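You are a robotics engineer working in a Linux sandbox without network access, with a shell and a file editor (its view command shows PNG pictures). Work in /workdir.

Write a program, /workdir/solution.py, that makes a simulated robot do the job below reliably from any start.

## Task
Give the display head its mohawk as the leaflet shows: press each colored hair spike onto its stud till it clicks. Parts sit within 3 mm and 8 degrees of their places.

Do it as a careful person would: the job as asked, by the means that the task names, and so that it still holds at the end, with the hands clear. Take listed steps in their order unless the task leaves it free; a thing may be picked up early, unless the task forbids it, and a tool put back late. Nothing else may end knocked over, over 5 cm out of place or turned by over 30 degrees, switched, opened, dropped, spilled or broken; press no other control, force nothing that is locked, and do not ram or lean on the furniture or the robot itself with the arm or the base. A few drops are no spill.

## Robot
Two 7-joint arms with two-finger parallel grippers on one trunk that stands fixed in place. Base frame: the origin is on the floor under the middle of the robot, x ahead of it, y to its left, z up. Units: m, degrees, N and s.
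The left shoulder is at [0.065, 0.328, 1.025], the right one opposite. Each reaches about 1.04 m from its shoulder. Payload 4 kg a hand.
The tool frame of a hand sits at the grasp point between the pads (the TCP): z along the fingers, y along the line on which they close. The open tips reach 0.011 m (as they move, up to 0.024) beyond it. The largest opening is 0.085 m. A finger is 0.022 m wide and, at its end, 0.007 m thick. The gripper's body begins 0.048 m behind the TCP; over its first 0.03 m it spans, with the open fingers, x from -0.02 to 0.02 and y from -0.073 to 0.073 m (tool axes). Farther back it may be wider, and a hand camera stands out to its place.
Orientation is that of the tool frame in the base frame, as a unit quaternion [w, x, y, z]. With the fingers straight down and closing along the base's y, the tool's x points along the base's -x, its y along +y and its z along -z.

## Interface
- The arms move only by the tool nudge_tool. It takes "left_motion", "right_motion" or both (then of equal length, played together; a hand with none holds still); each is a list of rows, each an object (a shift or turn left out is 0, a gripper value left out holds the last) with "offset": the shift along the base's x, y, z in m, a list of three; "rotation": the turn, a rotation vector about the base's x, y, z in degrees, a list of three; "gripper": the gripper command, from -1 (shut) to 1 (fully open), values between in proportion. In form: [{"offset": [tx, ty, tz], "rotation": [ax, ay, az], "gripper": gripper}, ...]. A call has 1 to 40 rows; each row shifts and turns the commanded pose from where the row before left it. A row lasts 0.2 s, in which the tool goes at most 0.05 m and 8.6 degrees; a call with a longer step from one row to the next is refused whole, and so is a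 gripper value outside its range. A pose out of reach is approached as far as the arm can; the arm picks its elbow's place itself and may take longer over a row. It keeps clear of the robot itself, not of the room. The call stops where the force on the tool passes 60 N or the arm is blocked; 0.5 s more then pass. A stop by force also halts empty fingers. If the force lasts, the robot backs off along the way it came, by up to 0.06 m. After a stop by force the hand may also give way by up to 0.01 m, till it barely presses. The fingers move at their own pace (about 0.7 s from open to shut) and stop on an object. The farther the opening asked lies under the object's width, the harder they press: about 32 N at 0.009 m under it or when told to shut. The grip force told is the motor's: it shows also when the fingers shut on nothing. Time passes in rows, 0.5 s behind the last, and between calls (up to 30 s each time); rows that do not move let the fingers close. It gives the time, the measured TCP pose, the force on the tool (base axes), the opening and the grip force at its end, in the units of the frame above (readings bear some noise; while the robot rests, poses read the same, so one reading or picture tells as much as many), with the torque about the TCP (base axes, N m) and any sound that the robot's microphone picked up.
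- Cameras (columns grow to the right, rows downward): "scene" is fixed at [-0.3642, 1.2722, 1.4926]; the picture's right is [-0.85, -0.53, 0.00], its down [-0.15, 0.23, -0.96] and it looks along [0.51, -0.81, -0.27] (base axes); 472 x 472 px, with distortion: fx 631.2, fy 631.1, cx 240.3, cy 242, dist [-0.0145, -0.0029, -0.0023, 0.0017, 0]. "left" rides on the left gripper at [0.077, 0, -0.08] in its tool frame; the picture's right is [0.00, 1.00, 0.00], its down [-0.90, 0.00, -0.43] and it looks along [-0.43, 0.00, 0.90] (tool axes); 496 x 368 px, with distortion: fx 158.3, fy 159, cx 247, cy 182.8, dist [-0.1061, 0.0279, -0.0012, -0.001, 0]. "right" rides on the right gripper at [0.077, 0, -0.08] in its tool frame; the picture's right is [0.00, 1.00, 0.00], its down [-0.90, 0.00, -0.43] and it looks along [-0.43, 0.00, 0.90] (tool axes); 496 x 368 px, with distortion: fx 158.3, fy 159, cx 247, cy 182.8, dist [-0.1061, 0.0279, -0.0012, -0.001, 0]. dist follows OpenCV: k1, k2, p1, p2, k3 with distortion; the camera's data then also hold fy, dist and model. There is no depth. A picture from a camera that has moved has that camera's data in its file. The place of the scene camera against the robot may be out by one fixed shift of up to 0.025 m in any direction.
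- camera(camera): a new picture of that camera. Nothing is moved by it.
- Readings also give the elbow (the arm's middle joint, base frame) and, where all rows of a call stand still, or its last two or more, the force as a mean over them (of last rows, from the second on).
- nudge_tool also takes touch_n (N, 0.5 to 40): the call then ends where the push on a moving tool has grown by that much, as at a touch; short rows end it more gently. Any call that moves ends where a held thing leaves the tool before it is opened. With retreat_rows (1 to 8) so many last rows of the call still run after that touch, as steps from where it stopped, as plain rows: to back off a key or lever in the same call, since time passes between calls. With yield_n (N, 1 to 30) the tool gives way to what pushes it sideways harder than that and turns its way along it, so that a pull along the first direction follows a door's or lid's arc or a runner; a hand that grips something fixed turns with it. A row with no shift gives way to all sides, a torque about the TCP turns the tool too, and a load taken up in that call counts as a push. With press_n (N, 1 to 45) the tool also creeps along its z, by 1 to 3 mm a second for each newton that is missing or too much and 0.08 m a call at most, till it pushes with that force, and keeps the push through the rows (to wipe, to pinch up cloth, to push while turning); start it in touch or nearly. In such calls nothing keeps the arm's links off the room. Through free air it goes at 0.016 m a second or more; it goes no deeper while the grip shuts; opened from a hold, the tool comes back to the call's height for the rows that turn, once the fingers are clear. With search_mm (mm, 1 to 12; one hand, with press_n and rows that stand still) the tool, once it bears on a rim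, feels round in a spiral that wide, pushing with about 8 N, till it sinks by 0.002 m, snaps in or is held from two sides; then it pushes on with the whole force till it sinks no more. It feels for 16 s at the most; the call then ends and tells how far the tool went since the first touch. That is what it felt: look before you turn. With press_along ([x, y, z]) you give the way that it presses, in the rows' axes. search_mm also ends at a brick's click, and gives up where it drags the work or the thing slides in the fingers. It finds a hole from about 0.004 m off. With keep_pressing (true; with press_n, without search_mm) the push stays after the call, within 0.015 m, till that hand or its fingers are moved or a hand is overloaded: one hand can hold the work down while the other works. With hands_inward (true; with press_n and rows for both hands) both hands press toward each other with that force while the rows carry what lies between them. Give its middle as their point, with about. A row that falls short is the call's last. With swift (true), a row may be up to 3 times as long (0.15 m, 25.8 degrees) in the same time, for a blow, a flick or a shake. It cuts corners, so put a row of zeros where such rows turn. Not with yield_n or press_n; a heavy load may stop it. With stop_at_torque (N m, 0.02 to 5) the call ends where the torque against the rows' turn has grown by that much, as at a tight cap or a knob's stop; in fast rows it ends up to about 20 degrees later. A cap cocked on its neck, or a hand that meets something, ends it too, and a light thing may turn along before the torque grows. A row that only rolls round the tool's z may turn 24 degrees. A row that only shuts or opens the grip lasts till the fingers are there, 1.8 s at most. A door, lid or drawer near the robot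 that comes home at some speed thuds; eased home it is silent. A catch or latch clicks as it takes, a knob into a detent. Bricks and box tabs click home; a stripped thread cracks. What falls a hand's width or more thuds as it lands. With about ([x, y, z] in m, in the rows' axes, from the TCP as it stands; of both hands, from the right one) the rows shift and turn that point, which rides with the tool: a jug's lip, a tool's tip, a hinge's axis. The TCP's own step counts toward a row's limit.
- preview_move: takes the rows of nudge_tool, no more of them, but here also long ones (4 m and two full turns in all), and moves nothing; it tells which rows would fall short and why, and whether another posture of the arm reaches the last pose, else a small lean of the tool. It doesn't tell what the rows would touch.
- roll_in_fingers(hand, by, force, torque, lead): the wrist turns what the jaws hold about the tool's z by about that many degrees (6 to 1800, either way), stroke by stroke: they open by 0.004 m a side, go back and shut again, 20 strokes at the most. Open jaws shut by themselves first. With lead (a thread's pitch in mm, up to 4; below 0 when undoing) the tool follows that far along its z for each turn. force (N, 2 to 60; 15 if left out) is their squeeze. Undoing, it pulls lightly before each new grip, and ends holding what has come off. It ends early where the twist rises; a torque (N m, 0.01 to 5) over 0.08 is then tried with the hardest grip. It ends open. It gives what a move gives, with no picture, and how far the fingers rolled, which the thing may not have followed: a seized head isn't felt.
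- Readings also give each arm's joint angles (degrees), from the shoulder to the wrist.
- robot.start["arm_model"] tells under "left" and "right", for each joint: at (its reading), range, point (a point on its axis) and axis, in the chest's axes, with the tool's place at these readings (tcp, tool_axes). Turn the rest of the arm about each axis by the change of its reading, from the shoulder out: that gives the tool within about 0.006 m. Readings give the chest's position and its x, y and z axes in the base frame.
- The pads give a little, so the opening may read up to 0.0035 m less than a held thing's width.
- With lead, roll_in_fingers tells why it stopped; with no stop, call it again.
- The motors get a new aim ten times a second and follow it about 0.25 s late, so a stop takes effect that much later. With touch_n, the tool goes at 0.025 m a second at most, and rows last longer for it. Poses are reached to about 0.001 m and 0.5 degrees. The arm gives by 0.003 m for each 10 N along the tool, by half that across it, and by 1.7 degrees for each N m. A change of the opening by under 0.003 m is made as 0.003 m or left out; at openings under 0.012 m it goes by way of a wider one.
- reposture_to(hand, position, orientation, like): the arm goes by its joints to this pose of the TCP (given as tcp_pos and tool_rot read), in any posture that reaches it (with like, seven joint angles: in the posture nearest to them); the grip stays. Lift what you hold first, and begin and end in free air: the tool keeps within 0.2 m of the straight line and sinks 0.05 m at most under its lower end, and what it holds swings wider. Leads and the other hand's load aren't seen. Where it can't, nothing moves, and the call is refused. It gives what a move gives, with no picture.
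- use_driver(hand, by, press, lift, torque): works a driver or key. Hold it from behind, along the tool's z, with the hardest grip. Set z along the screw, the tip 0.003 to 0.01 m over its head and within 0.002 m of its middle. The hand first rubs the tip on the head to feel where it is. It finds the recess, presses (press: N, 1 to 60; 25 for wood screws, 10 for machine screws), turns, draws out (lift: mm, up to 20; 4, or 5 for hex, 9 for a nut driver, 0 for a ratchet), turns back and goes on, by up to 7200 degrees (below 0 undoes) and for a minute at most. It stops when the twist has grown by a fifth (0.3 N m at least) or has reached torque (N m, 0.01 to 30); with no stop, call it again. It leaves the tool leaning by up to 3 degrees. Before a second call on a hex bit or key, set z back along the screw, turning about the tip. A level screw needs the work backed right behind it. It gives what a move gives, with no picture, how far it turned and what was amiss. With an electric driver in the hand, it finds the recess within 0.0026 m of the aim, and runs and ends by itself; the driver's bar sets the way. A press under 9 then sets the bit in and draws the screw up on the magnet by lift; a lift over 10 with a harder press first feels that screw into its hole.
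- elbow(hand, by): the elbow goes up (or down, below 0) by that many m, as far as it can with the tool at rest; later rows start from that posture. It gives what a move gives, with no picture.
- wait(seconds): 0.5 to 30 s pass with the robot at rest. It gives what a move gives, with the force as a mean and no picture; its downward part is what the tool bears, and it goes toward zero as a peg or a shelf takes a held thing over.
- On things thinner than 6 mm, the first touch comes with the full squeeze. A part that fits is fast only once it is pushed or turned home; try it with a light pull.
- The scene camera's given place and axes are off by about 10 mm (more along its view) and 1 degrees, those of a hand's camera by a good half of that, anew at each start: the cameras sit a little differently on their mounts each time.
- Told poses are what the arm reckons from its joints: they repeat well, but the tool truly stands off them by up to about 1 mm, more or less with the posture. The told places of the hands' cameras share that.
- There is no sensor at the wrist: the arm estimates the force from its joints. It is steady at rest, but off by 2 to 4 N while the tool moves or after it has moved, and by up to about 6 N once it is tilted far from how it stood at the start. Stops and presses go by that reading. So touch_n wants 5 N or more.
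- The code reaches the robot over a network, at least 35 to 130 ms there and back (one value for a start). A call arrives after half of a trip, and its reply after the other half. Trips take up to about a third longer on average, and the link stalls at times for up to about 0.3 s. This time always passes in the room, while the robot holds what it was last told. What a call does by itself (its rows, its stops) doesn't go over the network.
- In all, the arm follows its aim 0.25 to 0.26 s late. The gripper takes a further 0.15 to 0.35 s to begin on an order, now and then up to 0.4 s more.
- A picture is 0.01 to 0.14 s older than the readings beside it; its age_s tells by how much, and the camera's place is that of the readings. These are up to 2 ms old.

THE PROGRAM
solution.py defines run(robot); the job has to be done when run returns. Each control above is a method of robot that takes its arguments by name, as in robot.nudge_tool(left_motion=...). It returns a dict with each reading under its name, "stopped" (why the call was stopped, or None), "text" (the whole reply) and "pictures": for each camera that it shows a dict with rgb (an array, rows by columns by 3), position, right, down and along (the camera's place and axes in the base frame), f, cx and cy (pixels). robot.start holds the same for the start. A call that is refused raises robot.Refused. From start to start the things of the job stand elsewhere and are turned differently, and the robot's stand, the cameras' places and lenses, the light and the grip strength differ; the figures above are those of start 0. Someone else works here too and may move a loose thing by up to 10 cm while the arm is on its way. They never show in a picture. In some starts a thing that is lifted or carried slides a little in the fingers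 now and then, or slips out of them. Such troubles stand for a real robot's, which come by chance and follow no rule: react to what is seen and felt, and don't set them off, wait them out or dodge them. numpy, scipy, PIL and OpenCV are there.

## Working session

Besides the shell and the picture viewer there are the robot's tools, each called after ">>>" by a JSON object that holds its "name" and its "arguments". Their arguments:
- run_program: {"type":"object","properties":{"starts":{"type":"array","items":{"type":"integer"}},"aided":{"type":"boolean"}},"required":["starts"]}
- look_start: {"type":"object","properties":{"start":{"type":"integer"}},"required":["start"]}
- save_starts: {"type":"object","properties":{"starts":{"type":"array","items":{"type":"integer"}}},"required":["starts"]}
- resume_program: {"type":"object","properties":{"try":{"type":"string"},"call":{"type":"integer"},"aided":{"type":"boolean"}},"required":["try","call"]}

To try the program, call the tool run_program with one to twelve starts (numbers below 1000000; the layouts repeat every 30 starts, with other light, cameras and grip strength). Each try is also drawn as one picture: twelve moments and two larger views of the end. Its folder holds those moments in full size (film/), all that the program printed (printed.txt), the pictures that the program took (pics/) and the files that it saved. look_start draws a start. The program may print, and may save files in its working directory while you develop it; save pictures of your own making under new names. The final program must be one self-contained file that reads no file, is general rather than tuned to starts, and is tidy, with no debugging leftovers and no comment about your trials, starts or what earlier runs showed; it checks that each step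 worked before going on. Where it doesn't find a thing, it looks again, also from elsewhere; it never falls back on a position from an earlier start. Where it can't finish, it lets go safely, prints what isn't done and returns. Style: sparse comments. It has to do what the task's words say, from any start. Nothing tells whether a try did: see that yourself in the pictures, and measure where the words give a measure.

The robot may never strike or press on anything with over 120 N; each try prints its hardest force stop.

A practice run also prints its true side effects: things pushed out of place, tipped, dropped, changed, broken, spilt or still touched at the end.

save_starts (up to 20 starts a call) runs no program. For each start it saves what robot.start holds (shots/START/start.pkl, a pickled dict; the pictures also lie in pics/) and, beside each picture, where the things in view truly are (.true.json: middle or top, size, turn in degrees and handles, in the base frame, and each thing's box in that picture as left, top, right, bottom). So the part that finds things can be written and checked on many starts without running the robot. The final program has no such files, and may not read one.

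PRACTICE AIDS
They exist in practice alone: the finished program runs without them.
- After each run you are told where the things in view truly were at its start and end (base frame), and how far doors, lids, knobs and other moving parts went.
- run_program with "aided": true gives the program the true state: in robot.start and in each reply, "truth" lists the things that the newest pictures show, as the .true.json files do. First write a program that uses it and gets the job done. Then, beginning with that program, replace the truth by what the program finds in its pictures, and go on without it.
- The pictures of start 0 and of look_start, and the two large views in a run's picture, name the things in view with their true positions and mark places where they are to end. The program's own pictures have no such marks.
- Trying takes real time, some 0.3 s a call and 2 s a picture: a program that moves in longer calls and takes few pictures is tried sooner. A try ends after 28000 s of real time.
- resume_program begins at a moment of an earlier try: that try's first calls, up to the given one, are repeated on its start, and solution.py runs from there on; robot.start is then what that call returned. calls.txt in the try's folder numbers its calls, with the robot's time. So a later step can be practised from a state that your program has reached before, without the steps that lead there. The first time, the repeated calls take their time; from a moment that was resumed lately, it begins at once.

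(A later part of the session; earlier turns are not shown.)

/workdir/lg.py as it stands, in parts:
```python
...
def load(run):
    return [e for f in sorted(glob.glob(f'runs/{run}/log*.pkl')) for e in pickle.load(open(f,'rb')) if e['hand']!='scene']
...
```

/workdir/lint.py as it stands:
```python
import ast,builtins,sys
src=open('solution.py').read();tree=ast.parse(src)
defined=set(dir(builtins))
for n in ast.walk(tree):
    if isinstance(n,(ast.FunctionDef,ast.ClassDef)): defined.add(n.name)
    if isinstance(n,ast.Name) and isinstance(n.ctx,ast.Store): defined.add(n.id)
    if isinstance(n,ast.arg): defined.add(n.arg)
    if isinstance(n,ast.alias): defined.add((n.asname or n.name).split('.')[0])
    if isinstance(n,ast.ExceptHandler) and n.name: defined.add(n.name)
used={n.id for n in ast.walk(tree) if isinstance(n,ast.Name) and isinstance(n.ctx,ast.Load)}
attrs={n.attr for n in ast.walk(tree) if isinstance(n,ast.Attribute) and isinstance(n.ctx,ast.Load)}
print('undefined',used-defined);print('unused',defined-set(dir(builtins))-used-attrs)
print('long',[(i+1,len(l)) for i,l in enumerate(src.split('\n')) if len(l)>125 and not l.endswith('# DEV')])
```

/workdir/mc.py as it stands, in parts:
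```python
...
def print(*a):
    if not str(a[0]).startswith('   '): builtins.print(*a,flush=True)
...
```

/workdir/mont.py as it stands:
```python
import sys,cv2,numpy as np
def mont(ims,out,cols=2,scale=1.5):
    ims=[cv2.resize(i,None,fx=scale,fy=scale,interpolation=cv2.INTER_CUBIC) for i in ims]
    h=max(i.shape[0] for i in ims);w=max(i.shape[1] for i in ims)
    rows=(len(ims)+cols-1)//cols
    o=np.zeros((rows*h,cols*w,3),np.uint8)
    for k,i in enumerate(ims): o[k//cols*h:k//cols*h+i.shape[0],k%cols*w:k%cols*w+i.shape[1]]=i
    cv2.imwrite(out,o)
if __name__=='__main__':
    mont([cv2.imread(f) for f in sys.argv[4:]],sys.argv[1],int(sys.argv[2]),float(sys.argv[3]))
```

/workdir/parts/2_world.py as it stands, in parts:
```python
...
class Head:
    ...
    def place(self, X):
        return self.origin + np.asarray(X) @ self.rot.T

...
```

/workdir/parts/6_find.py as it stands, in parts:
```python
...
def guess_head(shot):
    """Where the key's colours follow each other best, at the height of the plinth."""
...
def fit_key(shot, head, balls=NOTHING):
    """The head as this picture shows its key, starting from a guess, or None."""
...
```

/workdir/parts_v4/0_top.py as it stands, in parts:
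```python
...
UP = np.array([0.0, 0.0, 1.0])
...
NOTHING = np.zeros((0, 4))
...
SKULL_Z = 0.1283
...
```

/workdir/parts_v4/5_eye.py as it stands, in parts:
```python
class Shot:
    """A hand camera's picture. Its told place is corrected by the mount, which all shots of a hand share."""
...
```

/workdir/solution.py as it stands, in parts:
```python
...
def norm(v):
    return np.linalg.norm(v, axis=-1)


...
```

```bash
cd /workdir && python lint.py; grep -n "#" solution.py; grep -n "print\|open(" solution.py; sed -n 70,150p solution.py; sed -n '/^class Ways/,/def cost/p' solution.py | tail -32
```

```text
undefined set()
unused {'run', '_', '__init__'}
long []
19:# The leaflet: the colours from brow to nape, and its two steps with spikes.
27:# The head's frame: origin under its middle, x away from the colour key, y to the brow.
376:# A way to take a spike also tells where it can rest if it does not go onto the head.
1343:# A view: azimuth to the hand's side, elevation, distance and roll.
1572:                print("Setback:", setback)
1592:                print("Setback:", setback)
1600:    print("Done." if done else "Not done: " + (", ".join(missing) or "the last look at the mohawk"))
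    axis = np.stack([np.sin(np.radians(lean)), 0 * lean, -np.cos(np.radians(lean))], -1)
    return ahead[..., None] * UP - height[..., None] * axis, axis


def turn(axis, angle):
    cross = np.cross(np.eye(3), axis)
    angle = np.asarray(angle)[..., None, None]
    return np.eye(3) + np.sin(angle) * cross + (1 - np.cos(angle)) * (cross @ cross)


def dislike(gap, scale):
    return np.where(gap > 0, np.exp(-np.abs(gap) / scale), np.inf)


def zyz(R, sign):
    return np.stack([np.arctan2(sign * R[:, 1, 2], sign * R[:, 0, 2]),
                     sign * np.arccos(np.clip(R[:, 2, 2], -1, 1)),
                     np.arctan2(sign * R[:, 2, 1], -sign * R[:, 2, 0])], 1)


class Arm:
    """Kinematics of one arm, for many postures at once."""

    def __init__(self, start, hand):
        model = start["arm_model"][hand]
        chest, origin = np.array(start["chest axes"]).T, np.array(start["chest position"])
        self.limits = np.radians(model["range"])
        self.points = np.array(model["point"]) @ chest.T + origin
        self.axes = unit(np.array(model["axis"]) @ chest.T)
        self.tcp = chest @ model["tcp"] + origin
        self.rot = Rot.from_matrix(chest @ np.array(model["tool_axes"]).T).as_matrix()
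        upright = self.forward(-np.radians(model["at"])[None])
        self.tcp, self.rot, self.points, self.axes = (a[0] for a in upright)
        z = self.points[:, 2]
        self.shoulder = np.r_[self.points[0, :2], z[1]]
        self.upper, self.fore, self.hand = z[3] - z[1], z[5] - z[3], self.tcp[2] - z[5]
        self.signs = np.sign(self.axes.sum(1))

    def forward(self, q):
        R, t = np.tile(np.eye(3), (len(q), 1, 1)), np.zeros((len(q), 3))
        points, axes = [], []
        for point, axis, angle in zip(self.points, self.axes, q.T):
            points.append(R @ point + t)
            axes.append(R @ axis)
            R = R @ turn(axis, angle)
            t = points[-1] - R @ point
        return R @ self.tcp + t, R @ self.rot, np.stack(points, 1), np.stack(axes, 1)

    def track(self, q, p, R, steps=3):
        """The postures next to q that reach the poses, and how far they miss."""
        for step in range(steps + 1):
            p0, R0, points, axes = self.forward(q)
            miss = np.c_[p - p0, Rot.from_matrix(R @ R0.transpose(0, 2, 1)).as_rotvec()]
            if step < steps:
                J = np.concatenate([np.cross(axes, p0[:, None] - points), axes], 2)
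                gain = np.linalg.solve(J.transpose(0, 2, 1) @ J + 1e-5 * np.eye(6), miss[..., None])
                q = q + np.clip((J @ gain)[..., 0], -0.3, 0.3)
        return q, norm(miss)

    def inverse(self, p, R, swivel, wrist):
        """Postures with the elbow swung from straight up by swivel and the wrist bent to one side."""
        line = p - self.hand * R[:, :, 2] - self.shoulder
        d = norm(line)
        n = unit(line)
        above = unit(UP - n * n[:, 2:])
        out = np.cos(swivel)[:, None] * above + np.sin(swivel)[:, None] * np.cross(n, above)
        cos = np.clip((d * d + self.upper ** 2 - self.fore ** 2) / (2 * d * self.upper), -1, 1)
        upper = cos[:, None] * n + np.sqrt(1 - cos * cos)[:, None] * out
        hinge = np.cross(out, n)
        bend = np.arccos(np.clip((d * d - self.upper ** 2 - self.fore ** 2) / (2 * self.upper * self.fore), -1, 1))
        frame = np.stack([np.cross(hinge, upper), hinge, upper], 2)
        rest = (frame @ turn([0, 1, 0], bend)).transpose(0, 2, 1) @ R @ self.rot.T
        shoulder = np.where(upper[:, 0] > -0.5 * np.abs(upper[:, 1]), 1, -1)
        q = np.c_[zyz(frame, shoulder), bend, zyz(rest, wrist)] * self.signs
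        return self.track(q, p, R)

    def postures(self, p, R):
        """Many postures for each pose: which pose, the joint angles and how awkward they are."""
        stretch = norm(p - self.hand * R[:, :, 2] - self.shoulder) / (self.upper + self.fore)
        which, swivel, wrist = (a.ravel() for a in np.meshgrid(
            np.flatnonzero((stretch > 0.3) & (stretch < 1)), np.radians(np.arange(-75, 76, 25)), [1, -1]))
        else:
            entry, over, out = p + standoff(world.head, axis), p + GAP * axis, p - RETREAT * R[:, :, 2]
            path = [entry, (entry + 2 * over) / 3, over, p, 0.8 * p + 0.2 * out, (p + out) / 2, out]
            stops, self.opening, self.scale = [entry, over, p - SPRING * axis, out], 0.028, 0.003
        balls = hand_balls(self.opening)
        radius = np.tile(balls[:, 3] + (balls[:, 2] < -0.03) * (0.002 if tight else 0.008), len(path))
        X = np.concatenate([carry(balls, stop, R) for stop in path], 1)
        room = dislike((world.fixed_distance(X) - radius).min(1), self.scale) + tight
        palm = balls[balls[:, 2] < -0.045] if push is None else balls
        room += dislike(np.array([(spike_distance(palm[:, :3], colour, *held_pose(g)) - palm[:, 3]).min() - 0.004
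                                  for g in grasps]), 0.003)[grasp]
        if place and push is None:
            spike = spike_balls(colour, foot, axis)
            rising = spike[:, None, None, :3] + np.linspace(0.2, 1, 5)[:, None, None] * lift
            room += dislike((world.head.distance(rising) - spike[:, 3, None, None]).min((0, 1)) + 0.003, 0.003)
        free = np.flatnonzero(np.isfinite(room))
        self.loose_gaps, self.seat_gaps = (
            {other: (spike_distance(X[free], other, *poses[other]) - radius).min(1) for other in set(poses) - {colour}}
            for poses in (world.loose, {other: world.head.seat(other) for other in COLOURS}))
        self.pose, self.q, cost = arm.postures(stops[0][free], R[free])
        which, q = free[self.pose], self.q
        for stop in stops:
            last, (q, miss) = q, arm.track(q, stop[which], R[which])
            cost += 0.4 * arm.strain(q) + 0.3 * norm(q - last) ** 2 + np.where(miss < 2e-3, 0, np.inf)
            cost += 0.5 * dislike(planner.link_gap(hand, q) - 0.015, 0.02)
        self.grasp, self.back, self.lift = grasp[which], backs[back[which]], lift[which]
        self.base = cost + room[which]
        for failed in planner.failures[colour]:
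            if failed.hand == hand and bool(failed.place) == bool(place):
                self.base += 2 * (self.back @ failed.back > 0.9)

    def cost(self, placed):
```

>>> {"name": "run_program", "arguments": {"starts": [114,115,117,119,120,121,122,123,124,125,126,128], "aided": false}}

```text
start 114: the program ran to its end; ended at 830 s after 434 calls; force stops 0; side effects: none; picture: runs/022_start114/film.png
truly, at the start (base frame, m): display head middle [0.654, 0.047, 0.849], turned -82.0 degrees; purple hair spike middle [0.737, -0.094, 0.775], turned -81.0 degrees; green hair spike middle [0.598, 0.297, 0.781], turned -91.0 degrees; red hair spike middle [0.673, -0.107, 0.786], turned -47.0 degrees; yellow hair spike middle [0.642, 0.185, 0.788], turned -63.0 degrees; blue hair spike middle [0.508, 0.119, 0.786], turned -81.0 degrees; pink hair spike middle [0.565, -0.126, 0.781], turned -68.0 degrees; orange hair spike middle [0.641, 0.249, 0.775], turned -115.0 degrees; filter cap middle [0.587, 0.518, 0.901], turned -82.0 degrees
truly, at the end (base frame, m): display head middle [0.654, 0.047, 0.849], turned -82.0 degrees; purple hair spike middle [0.64, 0.147, 0.95], turned -124.0 degrees; green hair spike middle [0.643, 0.122, 0.98], turned -103.0 degrees; red hair spike middle [0.648, 0.088, 1.002], turned -45.0 degrees; yellow hair spike middle [0.654, 0.047, 1.011], turned 37.0 degrees; blue hair spike middle [0.66, 0.007, 1.002], turned -60.0 degrees; pink hair spike middle [0.665, -0.028, 0.98], turned -78.0 degrees; orange hair spike middle [0.668, -0.052, 0.95], turned -116.0 degrees; filter cap middle [0.587, 0.518, 0.901], turned -82.0 degrees; cordless hairdryer middle [0.648, 0.526, 0.825], turned -82.0 degrees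; scrap tray middle [0.591, 0.695, 0.754], turned -82.0 degrees
Done.

start 115: the program ran to its end; ended at 1514 s after 760 calls; force stops 0; side effects: none; picture: runs/022_start115/film.png
truly, at the start (base frame, m): display head middle [0.647, -0.146, 0.849], turned -100.0 degrees; purple hair spike middle [0.621, -0.31, 0.775], turned -103.0 degrees; green hair spike middle [0.539, -0.008, 0.781], turned -97.0 degrees; red hair spike middle [0.554, -0.347, 0.786], turned -108.0 degrees; yellow hair spike middle [0.713, -0.01, 0.788], turned -67.0 degrees; blue hair spike middle [0.597, 0.0, 0.786], turned -93.0 degrees; pink hair spike middle [0.511, -0.204, 0.781], turned -119.0 degrees; orange hair spike middle [0.803, 0.042, 0.775], turned -106.0 degrees
truly, at the end (base frame, m): display head middle [0.647, -0.146, 0.849], turned -100.0 degrees; purple hair spike middle [0.664, -0.046, 0.95], turned -104.0 degrees; green hair spike middle [0.66, -0.071, 0.98], turned -152.0 degrees; red hair spike middle [0.654, -0.105, 1.002], turned -115.0 degrees; yellow hair spike middle [0.647, -0.146, 1.011], turned 23.0 degrees; blue hair spike middle [0.64, -0.186, 1.002], turned 154.0 degrees; pink hair spike middle [0.12, -0.133, 0.056], turned -33.0 degrees; orange hair spike middle [0.63, -0.245, 0.95], turned 171.0 degrees
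Setback: the blue spike slipped out
Setback: the pink spike slipped out
Setback: not in sight: pink
Setback: not in sight: pink
Setback: not in sight: pink
Setback: not in sight: pink
Setback: not in sight: pink
Not done: pink

start 117: the program ran to its end; ended at 825 s after 423 calls; force stops 0; side effects: none; picture: runs/022_start117/film.png
truly, at the start (base frame, m): display head middle [0.645, -0.107, 0.849], turned -97.0 degrees; purple hair spike middle [0.746, -0.205, 0.775], turned -66.0 degrees; green hair spike middle [0.544, 0.061, 0.781], turned -100.0 degrees; red hair spike middle [0.724, -0.303, 0.786], turned -99.0 degrees; yellow hair spike middle [0.655, 0.048, 0.788], turned -125.0 degrees; blue hair spike middle [0.606, 0.094, 0.786], turned -89.0 degrees; pink hair spike middle [0.617, -0.252, 0.781], turned -123.0 degrees; orange hair spike middle [0.704, 0.131, 0.775], turned -127.0 degrees; filter cap middle [0.707, 0.364, 0.901], turned -97.0 degrees; cracked fan middle [0.716, 0.202, 0.75], turned -97.0 degrees
truly, at the end (base frame, m): display head middle [0.602, -0.074, 0.849], turned -95.0 degrees; purple hair spike middle [0.612, 0.026, 0.95], turned -67.0 degrees; green hair spike middle [0.609, 0.001, 0.98], turned -154.0 degrees; red hair spike middle [0.606, -0.033, 1.002], turned -69.0 degrees; yellow hair spike middle [0.602, -0.074, 1.011], turned -44.0 degrees; blue hair spike middle [0.598, -0.115, 1.002], turned -130.0 degrees; pink hair spike middle [0.595, -0.15, 0.98], turned 64.0 degrees; orange hair spike middle [0.593, -0.174, 0.95], turned -140.0 degrees; filter cap middle [0.707, 0.364, 0.901], turned -97.0 degrees
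Done.

start 119: the program ran to its end; ended at 802 s after 420 calls; force stops 0; side effects: none; picture: runs/022_start119/film.png
truly, at the start (base frame, m): display head middle [0.655, 0.099, 0.849], turned -79.0 degrees; purple hair spike middle [0.736, -0.036, 0.775], turned -94.0 degrees; green hair spike middle [0.531, 0.281, 0.781], turned -112.0 degrees; red hair spike middle [0.548, -0.067, 0.786], turned -81.0 degrees; yellow hair spike middle [0.638, 0.259, 0.788], turned -54.0 degrees; blue hair spike middle [0.514, 0.163, 0.786], turned -47.0 degrees; pink hair spike middle [0.617, -0.076, 0.781], turned -67.0 degrees; orange hair spike middle [0.587, 0.267, 0.775], turned -104.0 degrees; filter cap middle [0.563, 0.565, 0.901], turned -79.0 degrees
truly, at the end (base frame, m): display head middle [0.655, 0.099, 0.849], turned -79.0 degrees; purple hair spike middle [0.635, 0.198, 0.95], turned -137.0 degrees; green hair spike middle [0.64, 0.173, 0.98], turned -118.0 degrees; red hair spike middle [0.647, 0.139, 1.002], turned -61.0 degrees; yellow hair spike middle [0.655, 0.099, 1.011], turned 36.0 degrees; blue hair spike middle [0.663, 0.059, 1.002], turned -26.0 degrees; pink hair spike middle [0.67, 0.025, 0.98], turned -63.0 degrees; orange hair spike middle [0.675, 0.0, 0.95], turned -166.0 degrees; filter cap middle [0.563, 0.565, 0.901], turned -79.0 degrees; cordless hairdryer middle [0.623, 0.577, 0.825], turned -79.0 degrees
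Setback: the head is not quite where expected
Setback: the head is not quite where expected
Done.

start 120: the program ran to its end; ended at 795 s after 405 calls; force stops 0; side effects: none; picture: runs/022_start120/film.png
truly, at the start (base frame, m): display head middle [0.642, 0.115, 0.849], turned -76.0 degrees; purple hair spike middle [0.698, -0.078, 0.775], turned -52.0 degrees; green hair spike middle [0.556, 0.29, 0.781], turned -64.0 degrees; red hair spike middle [0.592, -0.109, 0.786], turned -52.0 degrees; yellow hair spike middle [0.652, 0.273, 0.788], turned -80.0 degrees; blue hair spike middle [0.517, 0.229, 0.786], turned -97.0 degrees; pink hair spike middle [0.69, -0.022, 0.781], turned -63.0 degrees; orange hair spike middle [0.708, 0.37, 0.775], turned -81.0 degrees; filter cap middle [0.525, 0.575, 0.901], turned -76.0 degrees
truly, at the end (base frame, m): display head middle [0.642, 0.115, 0.849], turned -76.0 degrees; purple hair spike middle [0.617, 0.213, 0.95], turned -145.0 degrees; green hair spike middle [0.623, 0.188, 0.98], turned -62.0 degrees; red hair spike middle [0.632, 0.155, 1.002], turned -8.0 degrees; yellow hair spike middle [0.642, 0.115, 1.011], turned -80.0 degrees; blue hair spike middle [0.652, 0.075, 1.002], turned -67.0 degrees; pink hair spike middle [0.661, 0.042, 0.98], turned 180.0 degrees; orange hair spike middle [0.667, 0.017, 0.95], turned -68.0 degrees; filter cap middle [0.525, 0.575, 0.901], turned -76.0 degrees; cordless hairdryer middle [0.584, 0.59, 0.825], turned -76.0 degrees; scrap tray middle [0.51, 0.752, 0.754], turned -76.0 degrees; cracked fan middle [0.593, 0.428, 0.75], turned -76.0 degrees
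Done.

start 121: the program ran to its end; ended at 850 s after 422 calls; force stops 0; side effects: none; picture: runs/022_start121/film.png
truly, at the start (base frame, m): display head middle [0.637, -0.162, 0.849], turned -101.0 degrees; purple hair spike middle [0.571, -0.292, 0.775], turned -66.0 degrees; green hair spike middle [0.627, 0.08, 0.781], turned -96.0 degrees; red hair spike middle [0.609, -0.39, 0.786], turned -99.0 degrees; yellow hair spike middle [0.71, -0.027, 0.788], turned -96.0 degrees; blue hair spike middle [0.583, -0.009, 0.786], turned -86.0 degrees; pink hair spike middle [0.495, -0.292, 0.781], turned -120.0 degrees; orange hair spike middle [0.714, 0.053, 0.775], turned -124.0 degrees; filter cap middle [0.724, 0.305, 0.901], turned -101.0 degrees
truly, at the end (base frame, m): display head middle [0.637, -0.162, 0.849], turned -101.0 degrees; purple hair spike middle [0.655, -0.063, 0.95], turned -126.0 degrees; green hair spike middle [0.65, -0.087, 0.98], turned -114.0 degrees; red hair spike middle [0.644, -0.121, 1.002], turned -79.0 degrees; yellow hair spike middle [0.637, -0.162, 1.011], turned -6.0 degrees; blue hair spike middle [0.629, -0.202, 1.002], turned 22.0 degrees; pink hair spike middle [0.623, -0.236, 0.98], turned -147.0 degrees; orange hair spike middle [0.618, -0.261, 0.95], turned 168.0 degrees
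Done.

start 122: the program ran to its end; ended at 779 s after 385 calls; force stops 0; side effects: none; picture: runs/022_start122/film.png
truly, at the start (base frame, m): display head middle [0.658, 0.12, 0.849], turned -76.0 degrees; purple hair spike middle [0.731, -0.024, 0.775], turned -95.0 degrees; green hair spike middle [0.546, 0.228, 0.781], turned -67.0 degrees; red hair spike middle [0.721, -0.104, 0.786], turned -106.0 degrees; yellow hair spike middle [0.648, 0.279, 0.788], turned -53.0 degrees; blue hair spike middle [0.548, 0.291, 0.786], turned -62.0 degrees; pink hair spike middle [0.651, -0.046, 0.781], turned -73.0 degrees; orange hair spike middle [0.624, 0.343, 0.775], turned -73.0 degrees; filter cap middle [0.545, 0.582, 0.901], turned -76.0 degrees
truly, at the end (base frame, m): display head middle [0.586, 0.071, 0.849], turned -81.0 degrees; purple hair spike middle [0.57, 0.17, 0.95], turned -103.0 degrees; green hair spike middle [0.574, 0.146, 0.98], turned -65.0 degrees; red hair spike middle [0.579, 0.112, 1.002], turned -84.0 degrees; yellow hair spike middle [0.586, 0.071, 1.011], turned -72.0 degrees; blue hair spike middle [0.592, 0.03, 1.002], turned -103.0 degrees; pink hair spike middle [0.598, -0.004, 0.98], turned -70.0 degrees; orange hair spike middle [0.602, -0.028, 0.95], turned -25.0 degrees; filter cap middle [0.545, 0.582, 0.901], turned -76.0 degrees; cordless hairdryer middle [0.604, 0.596, 0.825], turned -76.0 degrees; cracked fan middle [0.612, 0.433, 0.75], turned -76.0 degrees
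Done.

start 123: the program ran to its end; ended at 843 s after 419 calls; force stops 0; side effects: none; picture: runs/022_start123/film.png
truly, at the start (base frame, m): display head middle [0.656, 0.094, 0.849], turned -78.0 degrees; purple hair spike middle [0.667, -0.055, 0.775], turned -115.0 degrees; green hair spike middle [0.732, 0.257, 0.781], turned -70.0 degrees; red hair spike middle [0.715, -0.144, 0.786], turned -89.0 degrees; yellow hair spike middle [0.66, 0.233, 0.788], turned -96.0 degrees; blue hair spike middle [0.602, 0.251, 0.786], turned -58.0 degrees; pink hair spike middle [0.561, -0.06, 0.781], turned -64.0 degrees; orange hair spike middle [0.674, 0.314, 0.775], turned -78.0 degrees; filter cap middle [0.557, 0.559, 0.901], turned -78.0 degrees; cordless hairdryer middle [0.617, 0.571, 0.825], turned -78.0 degrees; cracked fan middle [0.619, 0.408, 0.75], turned -78.0 degrees
truly, at the end (base frame, m): display head middle [0.656, 0.094, 0.849], turned -78.0 degrees; purple hair spike middle [0.635, 0.192, 0.95], turned -172.0 degrees; green hair spike middle [0.64, 0.168, 0.98], turned -67.0 degrees; red hair spike middle [0.647, 0.134, 1.002], turned -89.0 degrees; yellow hair spike middle [0.656, 0.094, 1.011], turned -26.0 degrees; blue hair spike middle [0.664, 0.054, 1.002], turned -35.0 degrees; pink hair spike middle [0.672, 0.02, 0.98], turned -72.0 degrees; orange hair spike middle [0.677, -0.005, 0.95], turned -48.0 degrees; filter cap middle [0.557, 0.559, 0.901], turned -78.0 degrees; cordless hairdryer middle [0.617, 0.571, 0.825], turned -78.0 degrees; scrap tray middle [0.55, 0.736, 0.754], turned -78.0 degrees
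Done.

start 124: the program ran to its end; ended at 932 s after 459 calls; force stops 0; side effects: none; picture: runs/022_start124/film.png
truly, at the start (base frame, m): display head middle [0.651, -0.07, 0.849], turned -94.0 degrees; purple hair spike middle [0.752, -0.234, 0.775], turned -91.0 degrees; green hair spike middle [0.591, 0.163, 0.781], turned -122.0 degrees; red hair spike middle [0.678, -0.283, 0.786], turned -98.0 degrees; yellow hair spike middle [0.716, 0.072, 0.788], turned -68.0 degrees; blue hair spike middle [0.523, 0.033, 0.786], turned -90.0 degrees; pink hair spike middle [0.526, -0.18, 0.781], turned -130.0 degrees; orange hair spike middle [0.642, 0.094, 0.775], turned -63.0 degrees; filter cap middle [0.684, 0.404, 0.901], turned -94.0 degrees
truly, at the end (base frame, m): display head middle [0.647, -0.061, 0.849], turned -92.0 degrees; purple hair spike middle [0.65, 0.04, 0.95], turned -146.0 degrees; green hair spike middle [0.649, 0.015, 0.98], turned -126.0 degrees; red hair spike middle [0.648, -0.02, 1.002], turned -54.0 degrees; yellow hair spike middle [0.647, -0.061, 1.011], turned 59.0 degrees; blue hair spike middle [0.645, -0.102, 1.002], turned -59.0 degrees; pink hair spike middle [0.644, -0.136, 0.98], turned -144.0 degrees; orange hair spike middle [0.643, -0.161, 0.95], turned -128.0 degrees; filter cap middle [0.684, 0.404, 0.901], turned -94.0 degrees
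Setback: the head is not quite where expected
Setback: the yellow spike slipped out
Done.

start 125: the program ran to its end; ended at 841 s after 419 calls; force stops 0; side effects: none; picture: runs/022_start125/film.png
truly, at the start (base frame, m): display head middle [0.653, -0.188, 0.849], turned -103.0 degrees; purple hair spike middle [0.624, -0.371, 0.775], turned -123.0 degrees; green hair spike middle [0.696, 0.038, 0.781], turned -97.0 degrees; red hair spike middle [0.667, -0.417, 0.786], turned -127.0 degrees; yellow hair spike middle [0.715, -0.035, 0.788], turned -120.0 degrees; blue hair spike middle [0.565, -0.036, 0.786], turned -110.0 degrees; pink hair spike middle [0.575, -0.327, 0.781], turned -89.0 degrees; orange hair spike middle [0.788, 0.027, 0.775], turned -90.0 degrees; filter cap middle [0.759, 0.275, 0.901], turned -103.0 degrees
truly, at the end (base frame, m): display head middle [0.653, -0.188, 0.849], turned -103.0 degrees; purple hair spike middle [0.675, -0.09, 0.95], turned -156.0 degrees; green hair spike middle [0.67, -0.115, 0.98], turned -131.0 degrees; red hair spike middle [0.662, -0.148, 1.002], turned -105.0 degrees; yellow hair spike middle [0.653, -0.188, 1.011], turned 0.0 degrees; blue hair spike middle [0.644, -0.229, 1.002], turned -90.0 degrees; pink hair spike middle [0.636, -0.262, 0.98], turned -87.0 degrees; orange hair spike middle [0.631, -0.287, 0.95], turned -30.0 degrees
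Done.

start 126: the program ran to its end; ended at 807 s after 392 calls; force stops 0; side effects: none; picture: runs/022_start126/film.png
truly, at the start (base frame, m): display head middle [0.641, -0.152, 0.849], turned -99.0 degrees; purple hair spike middle [0.639, -0.312, 0.775], turned -93.0 degrees; green hair spike middle [0.535, -0.014, 0.781], turned -72.0 degrees; red hair spike middle [0.515, -0.366, 0.786], turned -120.0 degrees; yellow hair spike middle [0.784, -0.009, 0.788], turned -135.0 degrees; blue hair spike middle [0.599, 0.02, 0.786], turned -89.0 degrees; pink hair spike middle [0.575, -0.288, 0.781], turned -133.0 degrees; orange hair spike middle [0.616, 0.096, 0.775], turned -110.0 degrees
truly, at the end (base frame, m): display head middle [0.641, -0.152, 0.849], turned -98.0 degrees; purple hair spike middle [0.655, -0.052, 0.95], turned -147.0 degrees; green hair spike middle [0.652, -0.077, 0.98], turned 36.0 degrees; red hair spike middle [0.647, -0.111, 1.002], turned -121.0 degrees; yellow hair spike middle [0.641, -0.152, 1.011], turned -25.0 degrees; blue hair spike middle [0.634, -0.192, 1.002], turned -30.0 degrees; pink hair spike middle [0.629, -0.227, 0.98], turned -148.0 degrees; orange hair spike middle [0.626, -0.251, 0.95], turned 158.0 degrees; filter cap middle [0.712, 0.318, 0.901], turned -99.0 degrees
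Done.

start 128: the program ran to its end; ended at 830 s after 410 calls; force stops 0; side effects: none; picture: runs/022_start128/film.png
truly, at the start (base frame, m): display head middle [0.669, 0.102, 0.849], turned -78.0 degrees; purple hair spike middle [0.836, -0.022, 0.775], turned -91.0 degrees; green hair spike middle [0.537, 0.223, 0.781], turned -69.0 degrees; red hair spike middle [0.653, -0.12, 0.786], turned -49.0 degrees; yellow hair spike middle [0.692, 0.263, 0.788], turned -71.0 degrees; blue hair spike middle [0.556, 0.273, 0.786], turned -101.0 degrees; pink hair spike middle [0.713, -0.099, 0.781], turned -55.0 degrees; orange hair spike middle [0.76, 0.314, 0.775], turned -98.0 degrees
truly, at the end (base frame, m): display head middle [0.668, 0.102, 0.849], turned -78.0 degrees; purple hair spike middle [0.647, 0.2, 0.95], turned -113.0 degrees; green hair spike middle [0.652, 0.176, 0.98], turned -33.0 degrees; red hair spike middle [0.659, 0.142, 1.002], turned -49.0 degrees; yellow hair spike middle [0.668, 0.102, 1.011], turned 20.0 degrees; blue hair spike middle [0.677, 0.062, 1.002], turned -82.0 degrees; pink hair spike middle [0.685, 0.028, 0.98], turned -2.0 degrees; orange hair spike middle [0.69, 0.004, 0.95], turned -121.0 degrees; filter cap middle [0.567, 0.566, 0.901], turned -78.0 degrees; cordless hairdryer middle [0.627, 0.579, 0.825], turned -78.0 degrees
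Done.
```

```bash
cd /workdir && cp solution.py final_022.py && cat > chk.py <<'E'
import numpy as np,sys
L=(.070,.082,.092,.096,.092,.082,.070)
for line in sys.stdin:
    v=np.array(line.split(),float);a=np.radians(v[3]+90);y=np.array([-np.sin(a),np.cos(a),0]);out=[]
    for i,P in enumerate(v[4:].reshape(-1,3)):
        t=np.radians(17*(3-i));ax=y*np.sin(t)+np.array([0,0,np.cos(t)])
        out.append(np.linalg.norm(P-[v[1],v[2],.8683]-(.0945+L[i]/2)*ax)*1000)
    print(int(v[0]),np.round(out,1))
E
python chk.py <<'E'
114 .654 .047 -82 .64 .147 .95 .643 .122 .98 .648 .088 1.002 .654 .047 1.011 .66 .007 1.002 .665 -.028 .98 .668 -.052 .95
117 .602 -.074 -95 .612 .026 .95 .609 .001 .98 .606 -.033 1.002 .602 -.074 1.011 .598 -.115 1.002 .595 -.15 .98 .593 -.174 .95
119 .655 .099 -79 .635 .198 .95 .64 .173 .98 .647 .139 1.002 .655 .099 1.011 .663 .059 1.002 .67 .025 .98 .675 0 .95
120 .642 .115 -76 .617 .213 .95 .623 .188 .98 .632 .155 1.002 .642 .115 1.011 .652 .075 1.002 .661 .042 .98 .667 .017 .95
121 .637 -.162 -101 .655 -.063 .95 .65 -.087 .98 .644 -.121 1.002 .637 -.162 1.011 .629 -.202 1.002 .623 -.236 .98 .618 -.261 .95
122 .586 .071 -81 .57 .17 .95 .574 .146 .98 .579 .112 1.002 .586 .071 1.011 .592 .03 1.002 .598 -.004 .98 .602 -.028 .95
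123 .656 .094 -78 .635 .192 .95 .64 .168 .98 .647 .134 1.002 .656 .094 1.011 .664 .054 1.002 .672 .02 .98 .677 -.005 .95
124 .647 -.061 -92 .65 .04 .95 .649 .015 .98 .648 -.02 1.002 .647 -.061 1.011 .645 -.102 1.002 .644 -.136 .98 .643 -.161 .95
125 .653 -.188 -103 .675 -.09 .95 .67 -.115 .98 .662 -.148 1.002 .653 -.188 1.011 .644 -.229 1.002 .636 -.262 .98 .631 -.287 .95
126 .641 -.152 -98 .655 -.052 .95 .652 -.077 .98 .647 -.111 1.002 .641 -.152 1.011 .634 -.192 1.002 .629 -.227 .98 .626 -.251 .95
128 .668 .102 -78 .647 .2 .95 .652 .176 .98 .659 .142 1.002 .668 .102 1.011 .677 .062 1.002 .685 .028 .98 .69 .004 .95
E
ls runs/022_start115 runs/022_start115/film; ls runs/022_start115/pics | head -8; ls runs/022_start115/pics | wc -l; grep -v -E "^[0-9]+ [0-9.]+ s [a-z_]+$" runs/022_start115/calls.txt | head; awk '{printf "%s:%s:%s ", $1,$2,substr($4,1,1)}' runs/022_start115/calls.txt | cut -c2600-6600
```

```text
114 [0.4 0.8 0.8 0.2 1.  0.8 0.7]
117 [1.3 0.9 0.8 0.2 0.8 0.9 0.4]
119 [0.8 0.9 0.8 0.2 0.8 0.9 0.8]
120 [0.8 1.1 0.7 0.2 0.7 1.1 0.8]
121 [1.2 1.7 1.3 0.2 0.8 0.9 0.4]
122 [0.5 0.7 1.  0.2 0.9 0.7 0.5]
123 [0.5 0.7 0.8 0.2 0.9 0.7 0.6]
124 [0.7 0.9 0.8 0.2 0.9 1.  0.8]
125 [0.7 1.  0.7 0.2 1.2 0.7 1.2]
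126 [0.4 0.8 0.8 0.2 1.6 1.6 1.2]
128 [0.5 0.7 0.8 0.2 0.8 1.4 1.2]
runs/022_start115:
calls.txt
film
film.png
pics
printed.txt
solution.py

runs/022_start115/film:
00_0s.png
01_54s.png
02_94s.png
03_154s.png
04_258s.png
05_359s.png
06_552s.png
07_721s.png
08_890s.png
09_1097s.png
10_1282s.png
11_1514s.png
000_left.json
000_left.png
000_right.json
000_right.png
000_scene.json
000_scene.png
013_left.json
013_left.png
260
.4:r 231:492.9:r 232:496.2:r 233:499.4:r 234:501.5:r 235:504.2:r 236:506.6:r 237:507.7:w 238:507.8:c 239:511.6:n 240:512.7:w 241:512.8:c 242:516.1:n 243:517.1:n 244:518.3:w 245:518.4:c 246:520.0:n 247:522.4:n 248:524.8:r 249:527.7:r 250:530.4:r 251:533.6:r 252:536.3:r 253:538.9:r 254:540.0:w 255:540.2:c 256:544.0:n 257:545.1:w 258:545.2:c 259:546.5:n 260:547.5:n 261:548.5:n 262:549.6:n 263:552.0:n 264:553.3:n 265:554.5:n 266:556.0:n 267:557.2:n 268:558.4:n 269:560.7:n 270:570.3:r 271:572.3:r 272:575.2:r 273:578.2:r 274:581.2:r 275:583.9:r 276:587.2:r 277:590.5:r 278:591.6:w 279:591.7:c 280:593.4:n 281:596.1:r 282:599.0:r 283:602.2:r 284:604.1:r 285:607.3:r 286:609.6:r 287:610.7:w 288:610.8:c 289:614.4:n 290:615.5:w 291:615.6:c 292:618.8:n 293:619.8:n 294:620.9:w 295:621.0:c 296:622.2:n 297:623.7:n 298:626.1:n 299:628.6:r 300:630.8:w 301:632.3:n 302:634.9:w 303:636.7:r 304:638.9:r 305:640.0:w 306:640.2:c 307:643.8:r 308:647.1:r 309:650.5:r 310:653.6:r 311:656.1:r 312:657.2:w 313:657.3:c 314:665.8:r 315:669.1:r 316:672.1:r 317:675.4:r 318:678.2:r 319:679.9:r 320:681.0:w 321:681.1:c 322:682.8:n 323:683.9:r 324:687.4:r 325:690.4:r 326:694.0:r 327:695.6:r 328:696.7:w 329:696.8:c 330:700.5:n 331:701.8:w 332:701.9:c 333:705.2:n 334:706.3:w 335:706.4:c 336:707.8:n 337:710.2:n 338:711.8:r 339:714.0:r 340:716.1:r 341:717.2:w 342:717.3:c 343:721.3:n 344:722.4:w 345:722.5:c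 346:725.2:n 347:726.4:n 348:727.6:n 349:728.9:n 350:730.1:n 351:731.7:n 352:732.9:n 353:734.2:n 354:736.4:n 355:747.8:r 356:751.1:r 357:752.2:w 358:752.4:c 359:753.8:n 360:757.0:r 361:760.1:r 362:763.6:r 363:766.1:r 364:768.4:r 365:770.7:r 366:771.8:w 367:771.9:c 368:775.5:n 369:776.6:w 370:776.7:c 371:779.8:n 372:781.0:w 373:781.1:c 374:782.6:n 375:785.0:n 376:788.5:r 377:791.5:r 378:794.7:r 379:795.8:w 380:795.9:c 381:801.0:n 382:804.1:n 383:805.3:n 384:806.6:n 385:809.0:n 386:816.8:r 387:817.9:w 388:818.0:c 389:819.3:n 390:821.2:r 391:822.4:w 392:822.5:c 393:826.0:n 394:827.1:w 395:827.3:c 396:830.2:n 397:831.4:w 398:831.5:c 399:833.0:n 400:835.5:n 401:838.8:r 402:841.8:r 403:845.0:r 404:847.5:r 405:850.0:r 406:851.3:r 407:852.4:w 408:852.5:c 409:856.3:n 410:857.4:w 411:857.5:c 412:858.8:n 413:861.2:n 414:862.4:n 415:863.7:n 416:864.9:n 417:866.5:n 418:867.7:n 419:870.1:n 420:872.3:n 421:876.8:r 422:878.2:n 423:879.5:n 424:880.7:n 425:881.9:n 426:883.1:n 427:884.1:n 428:885.1:n 429:886.9:n 430:888.7:n 431:889.7:n 432:890.8:n 433:891.8:n 434:893.0:n 435:894.6:n 436:896.0:n 437:897.4:n 438:898.5:w 439:898.7:c 440:900.3:n 441:903.5:r 442:906.9:r 443:910.3:r 444:911.6:n 445:912.9:n 446:914.1:n 447:915.5:n 448:916.7:n 449:917.9:n 450:919.3:n 451:920.7:n 452:921.8:n 453:922.8:n 454:923.6:n 455:924.6:n 456:925.7:w 457:925.9:c 458:929.4:n 459:930.5:w 460:930.6:c 461:933.8:n 462:934.9:w 463:935.0:c 464:936.6:n 465:938.9:n 466:941.0:w 467:942.5:n 468:943.5:n 469:946.1:w 470:948.9:r 471:950.9:r 472:954.1:r 473:956.6:r 474:959.6:r 475:962.7:r 476:963.9:r 477:965.0:w 478:965.1:c 479:967.9:r 480:970.7:r 481:973.8:r 482:976.4:r 483:979.7:r 484:982.1:r 485:983.2:w 486:983.3:c 487:985.7:r 488:986.9:w 489:987.0:c 490:990.4:r 491:991.5:w 492:991.6:c 493:993.5:r 494:996.3:r 495:997.4:w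 496:997.5:c 497:999.7:r 498:1002.7:r 499:1003.8:w 500:1004.0:c 501:1006.5:r 502:1009.0:r 503:1012.2:r 504:1015.1:r 505:1018.5:r 506:1020.4:r 507:1023.1:r 508:1025.7:r 509:1029.0:r 510:1031.6:r 511:1032.7:w 512:1032.8:c 513:1037.1:r 514:1040.3:r 515:1043.6:r 516:1046.0:r 517:1049.4:r 518:1050.5:w 519:1050.6:c 520:1054.5:r 521:1055.6:w 522:1055.7:c 523:1058.1:r 524:1060.8:r 525:1061.9:w 526:1062.0:c 527:1064.5:r 528:1067.5:r 529:1068.7:w 530:1068.8:c 531:1071.9:r 532:1073.0:w 533:1073.2:c 534:1076.3:w 535:1078.8:r 536:1082.2:r 537:1085.6:r 538:1086.7:w 539:1086.8:c 540:1090.7:r 541:1093.4:r 542:1096.7:r 543:1099.6:r 544:1102.8:r 545:1104.2:r 546:1105.3:w 547:1105.4:c 548:1108.9:r 549:1110.0:w 550:1110.1:c 551:1113.4:r 552:1114.5:w 553:1114.6:c 554:1118.3:r 555:1120.2:r 556:1121.3:w 557:1121.4:c 558:1124.2:r
```

View /workdir/runs/022_start115/film.png

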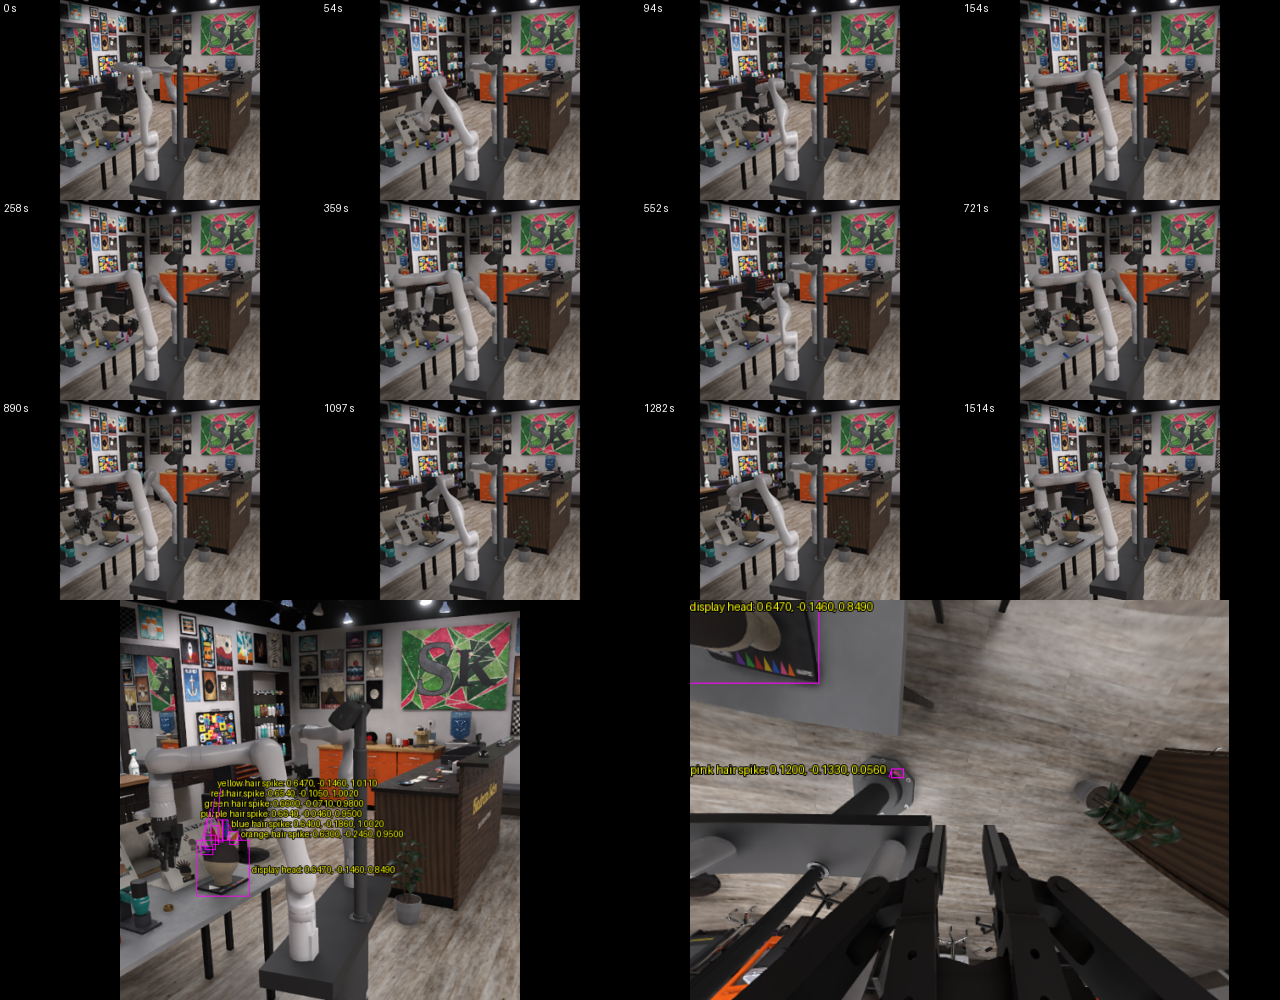

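```bash
cd /workdir; awk '$2>203 && $2<232' runs/019_start16/calls.txt; cat > solution.py <<'E'
import numpy as np
def run(robot):
    def go(rows):
        r=robot.nudge_tool(right_motion=rows)
        print(r['time'],r['right_tcp_pos'],r['right_grip_width'],r['right_gripper_force'],r['stopped'],[l for l in r['text'].split('\n') if l.startswith('heard')])
        return r
    def look():
        r=robot.camera(camera='right');print('   ',[(t['centre'],t['tilt']) for t in r['truth'] if t['name'].startswith('purple')])
    go([{'offset':[0,0,-0.005]}])
    go([{'gripper':-1}]);look()
    go([{'offset':[0,0,0.11/8]}]*8+[{}]);look()
    go([{'offset':[0,0,0.01]}]*8+[{}]);look()
E
```

```text
90 204.0 s wait
91 204.1 s camera
92 206.0 s nudge_tool
93 208.3 s reposture_to
94 210.2 s reposture_to
95 212.1 s reposture_to
96 213.5 s reposture_to
97 214.6 s wait
98 214.7 s camera
99 218.3 s nudge_tool
100 219.4 s wait
101 219.5 s camera
102 222.6 s nudge_tool
103 223.7 s wait
104 223.7 s camera
105 225.2 s nudge_tool
106 226.9 s nudge_tool
107 229.0 s wait
108 230.4 s nudge_tool
109 231.6 s nudge_tool
```

>>> {"name": "resume_program", "arguments": {"try": "019_start16", "call": 104, "aided": true}}

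```text
start 16: the program ran to its end; ended at 231 s after 7 calls; force stops 0; side effects: mohawk purple is still touched; picture: runs/023_start16/film.png
truly, at the start (base frame, m): display head middle [0.652, -0.023, 0.849], turned -88.0 degrees; purple hair spike middle [0.714, -0.188, 0.775], turned -111.0 degrees; green hair spike middle [0.546, 0.126, 0.781], turned -84.0 degrees; red hair spike middle [0.691, -0.253, 0.786], turned -126.0 degrees; yellow hair spike middle [0.761, 0.074, 0.788], turned -106.0 degrees; blue hair spike middle [0.609, 0.114, 0.786], turned -103.0 degrees; pink hair spike middle [0.586, -0.196, 0.781], turned -75.0 degrees; orange hair spike middle [0.631, 0.175, 0.775], turned -126.0 degrees
truly, at the end (base frame, m): display head middle [0.559, -0.015, 0.849], turned -85.0 degrees; purple hair spike middle [0.714, -0.189, 0.966], turned -112.0 degrees; green hair spike middle [0.546, 0.126, 0.781], turned -84.0 degrees; red hair spike middle [0.691, -0.253, 0.786], turned -126.0 degrees; yellow hair spike middle [0.761, 0.074, 0.788], turned -106.0 degrees; blue hair spike middle [0.609, 0.114, 0.786], turned -103.0 degrees; pink hair spike middle [0.586, -0.196, 0.781], turned -75.0 degrees; orange hair spike middle [0.631, 0.175, 0.775], turned -126.0 degrees; mohawk leaflet middle [0.92, -0.062, 0.873], turned -87.0 degrees; filter cap middle [0.637, 0.452, 0.901], turned -88.0 degrees; cordless hairdryer middle [0.698, 0.454, 0.825], turned -88.0 degrees
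224.5 [0.7111, -0.1792, 0.7682] 0.0405 0.0 None []
225.7 [0.7112, -0.1791, 0.7687] 0.0239 42.2 None []
    [([0.714, -0.188, 0.775], 0)]
228.1 [0.7112, -0.1796, 0.8792] 0.0239 41.7 None []
    [([0.714, -0.189, 0.886], 0)]
230.6 [0.7104, -0.1802, 0.9594] 0.0239 41.5 None []
    [([0.714, -0.189, 0.966], 0)]
```

```bash
cd /workdir && sed -i "s/\[0,0,-0.005\]/[0,0,0.0]/" solution.py && cat solution.py | tail -5
```

```text
        r=robot.camera(camera='right');print('   ',[(t['centre'],t['tilt']) for t in r['truth'] if t['name'].startswith('purple')])
    go([{'offset':[0,0,0.0]}])
    go([{'gripper':-1}]);look()
    go([{'offset':[0,0,0.11/8]}]*8+[{}]);look()
    go([{'offset':[0,0,0.01]}]*8+[{}]);look()
```

>>> {"name": "resume_program", "arguments": {"try": "019_start16", "call": 104, "aided": true}}

```text
start 16: the program ran to its end; ended at 231 s after 7 calls; force stops 0; side effects: mohawk purple is still touched; picture: runs/024_start16/film.png
truly, at the start (base frame, m): display head middle [0.652, -0.023, 0.849], turned -88.0 degrees; purple hair spike middle [0.714, -0.188, 0.775], turned -111.0 degrees; green hair spike middle [0.546, 0.126, 0.781], turned -84.0 degrees; red hair spike middle [0.691, -0.253, 0.786], turned -126.0 degrees; yellow hair spike middle [0.761, 0.074, 0.788], turned -106.0 degrees; blue hair spike middle [0.609, 0.114, 0.786], turned -103.0 degrees; pink hair spike middle [0.586, -0.196, 0.781], turned -75.0 degrees; orange hair spike middle [0.631, 0.175, 0.775], turned -126.0 degrees
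truly, at the end (base frame, m): display head middle [0.559, -0.015, 0.849], turned -85.0 degrees; purple hair spike middle [0.714, -0.189, 0.965], turned -112.0 degrees; green hair spike middle [0.546, 0.126, 0.781], turned -84.0 degrees; red hair spike middle [0.691, -0.253, 0.786], turned -126.0 degrees; yellow hair spike middle [0.761, 0.074, 0.788], turned -106.0 degrees; blue hair spike middle [0.609, 0.114, 0.786], turned -103.0 degrees; pink hair spike middle [0.586, -0.196, 0.781], turned -75.0 degrees; orange hair spike middle [0.631, 0.175, 0.775], turned -126.0 degrees; mohawk leaflet middle [0.92, -0.062, 0.873], turned -87.0 degrees; filter cap middle [0.637, 0.452, 0.901], turned -88.0 degrees; cordless hairdryer middle [0.698, 0.454, 0.825], turned -88.0 degrees
224.5 [0.7107, -0.1794, 0.7738] 0.0405 0.0 None []
225.7 [0.7107, -0.1794, 0.7738] 0.0237 41.4 None []
    [([0.714, -0.189, 0.775], 0)]
228.1 [0.7113, -0.1795, 0.8845] 0.0237 42.1 None []
    [([0.714, -0.189, 0.886], 0)]
230.6 [0.7105, -0.1795, 0.9636] 0.0237 42.2 None []
    [([0.714, -0.189, 0.965], 0)]
```

```bash
cd /workdir && cp solution.py tmp/griptest.py && cp final_022.py solution.py
```

```text
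(no output)
```

```bash
cd /workdir && cmp solution.py runs/022_start114/solution.py && echo identical; python lint.py; grep -c "DEV\|pickle\|truth" solution.py; python - <<'E'
from bel import *
import json
for run in ('022_start117','022_start122','022_start124'):
    calls={int(l.split()[0]):l.split()[1] for l in open(f'runs/{run}/calls.txt')};last=None
    for f in sorted(glob.glob(f'runs/{run}/pics/*.json')):
        if 'scene' in f or 'true' in f: continue
        p=json.load(open(f));p['rgb']=cv2.imread(f[:-4]+'png')[:,:,::-1];n=int(os.path.basename(f).split('_')[0])
        s=Shot(p,'left',np.zeros(6),NOTHING)
        h=last and fit_key(s,last[0]) or fit_key(s,guess_head(s))
        if h:
            d=norm(s.eye-h.place(SKULL_Z*UP))
            if last and norm(h.origin-last[0].origin)>.03: print(run,'between',last[1],'and',calls.get(n),'s',(h.origin-last[0].origin)*1000,'camera distance',round(last[2],2),round(d,2))
            last=h,calls.get(n,0),d
    print(run,'first nudge_tool at',next(l.strip() for l in open(f'runs/{run}/calls.txt') if 'nudge' in l))
t=[l.split() for l in open('runs/022_start124/calls.txt')]
print('long nudges in 124:',[(b[0],b[1],round(float(b[1])-float(a[1]),1)) for a,b in zip(t,t[1:]) if b[3]=='nudge_tool' and float(b[1])-float(a[1])>5.5])
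E
```

```text
identical
undefined set()
unused {'_', 'run', '__init__'}
long []
0
022_start117 between 85.5 and 94.9 s [-32.86  26.7    0.  ] camera distance 0.32 0.26
022_start117 first nudge_tool at 101 230.8 s nudge_tool
022_start122 between 74.8 and 97.1 s [-90.99 -41.86   0.  ] camera distance 0.3 0.21
022_start122 first nudge_tool at 100 234.3 s nudge_tool
022_start124 first nudge_tool at 99 223.4 s nudge_tool
long nudges in 124: [('172', '368.1', 16.8)]
```

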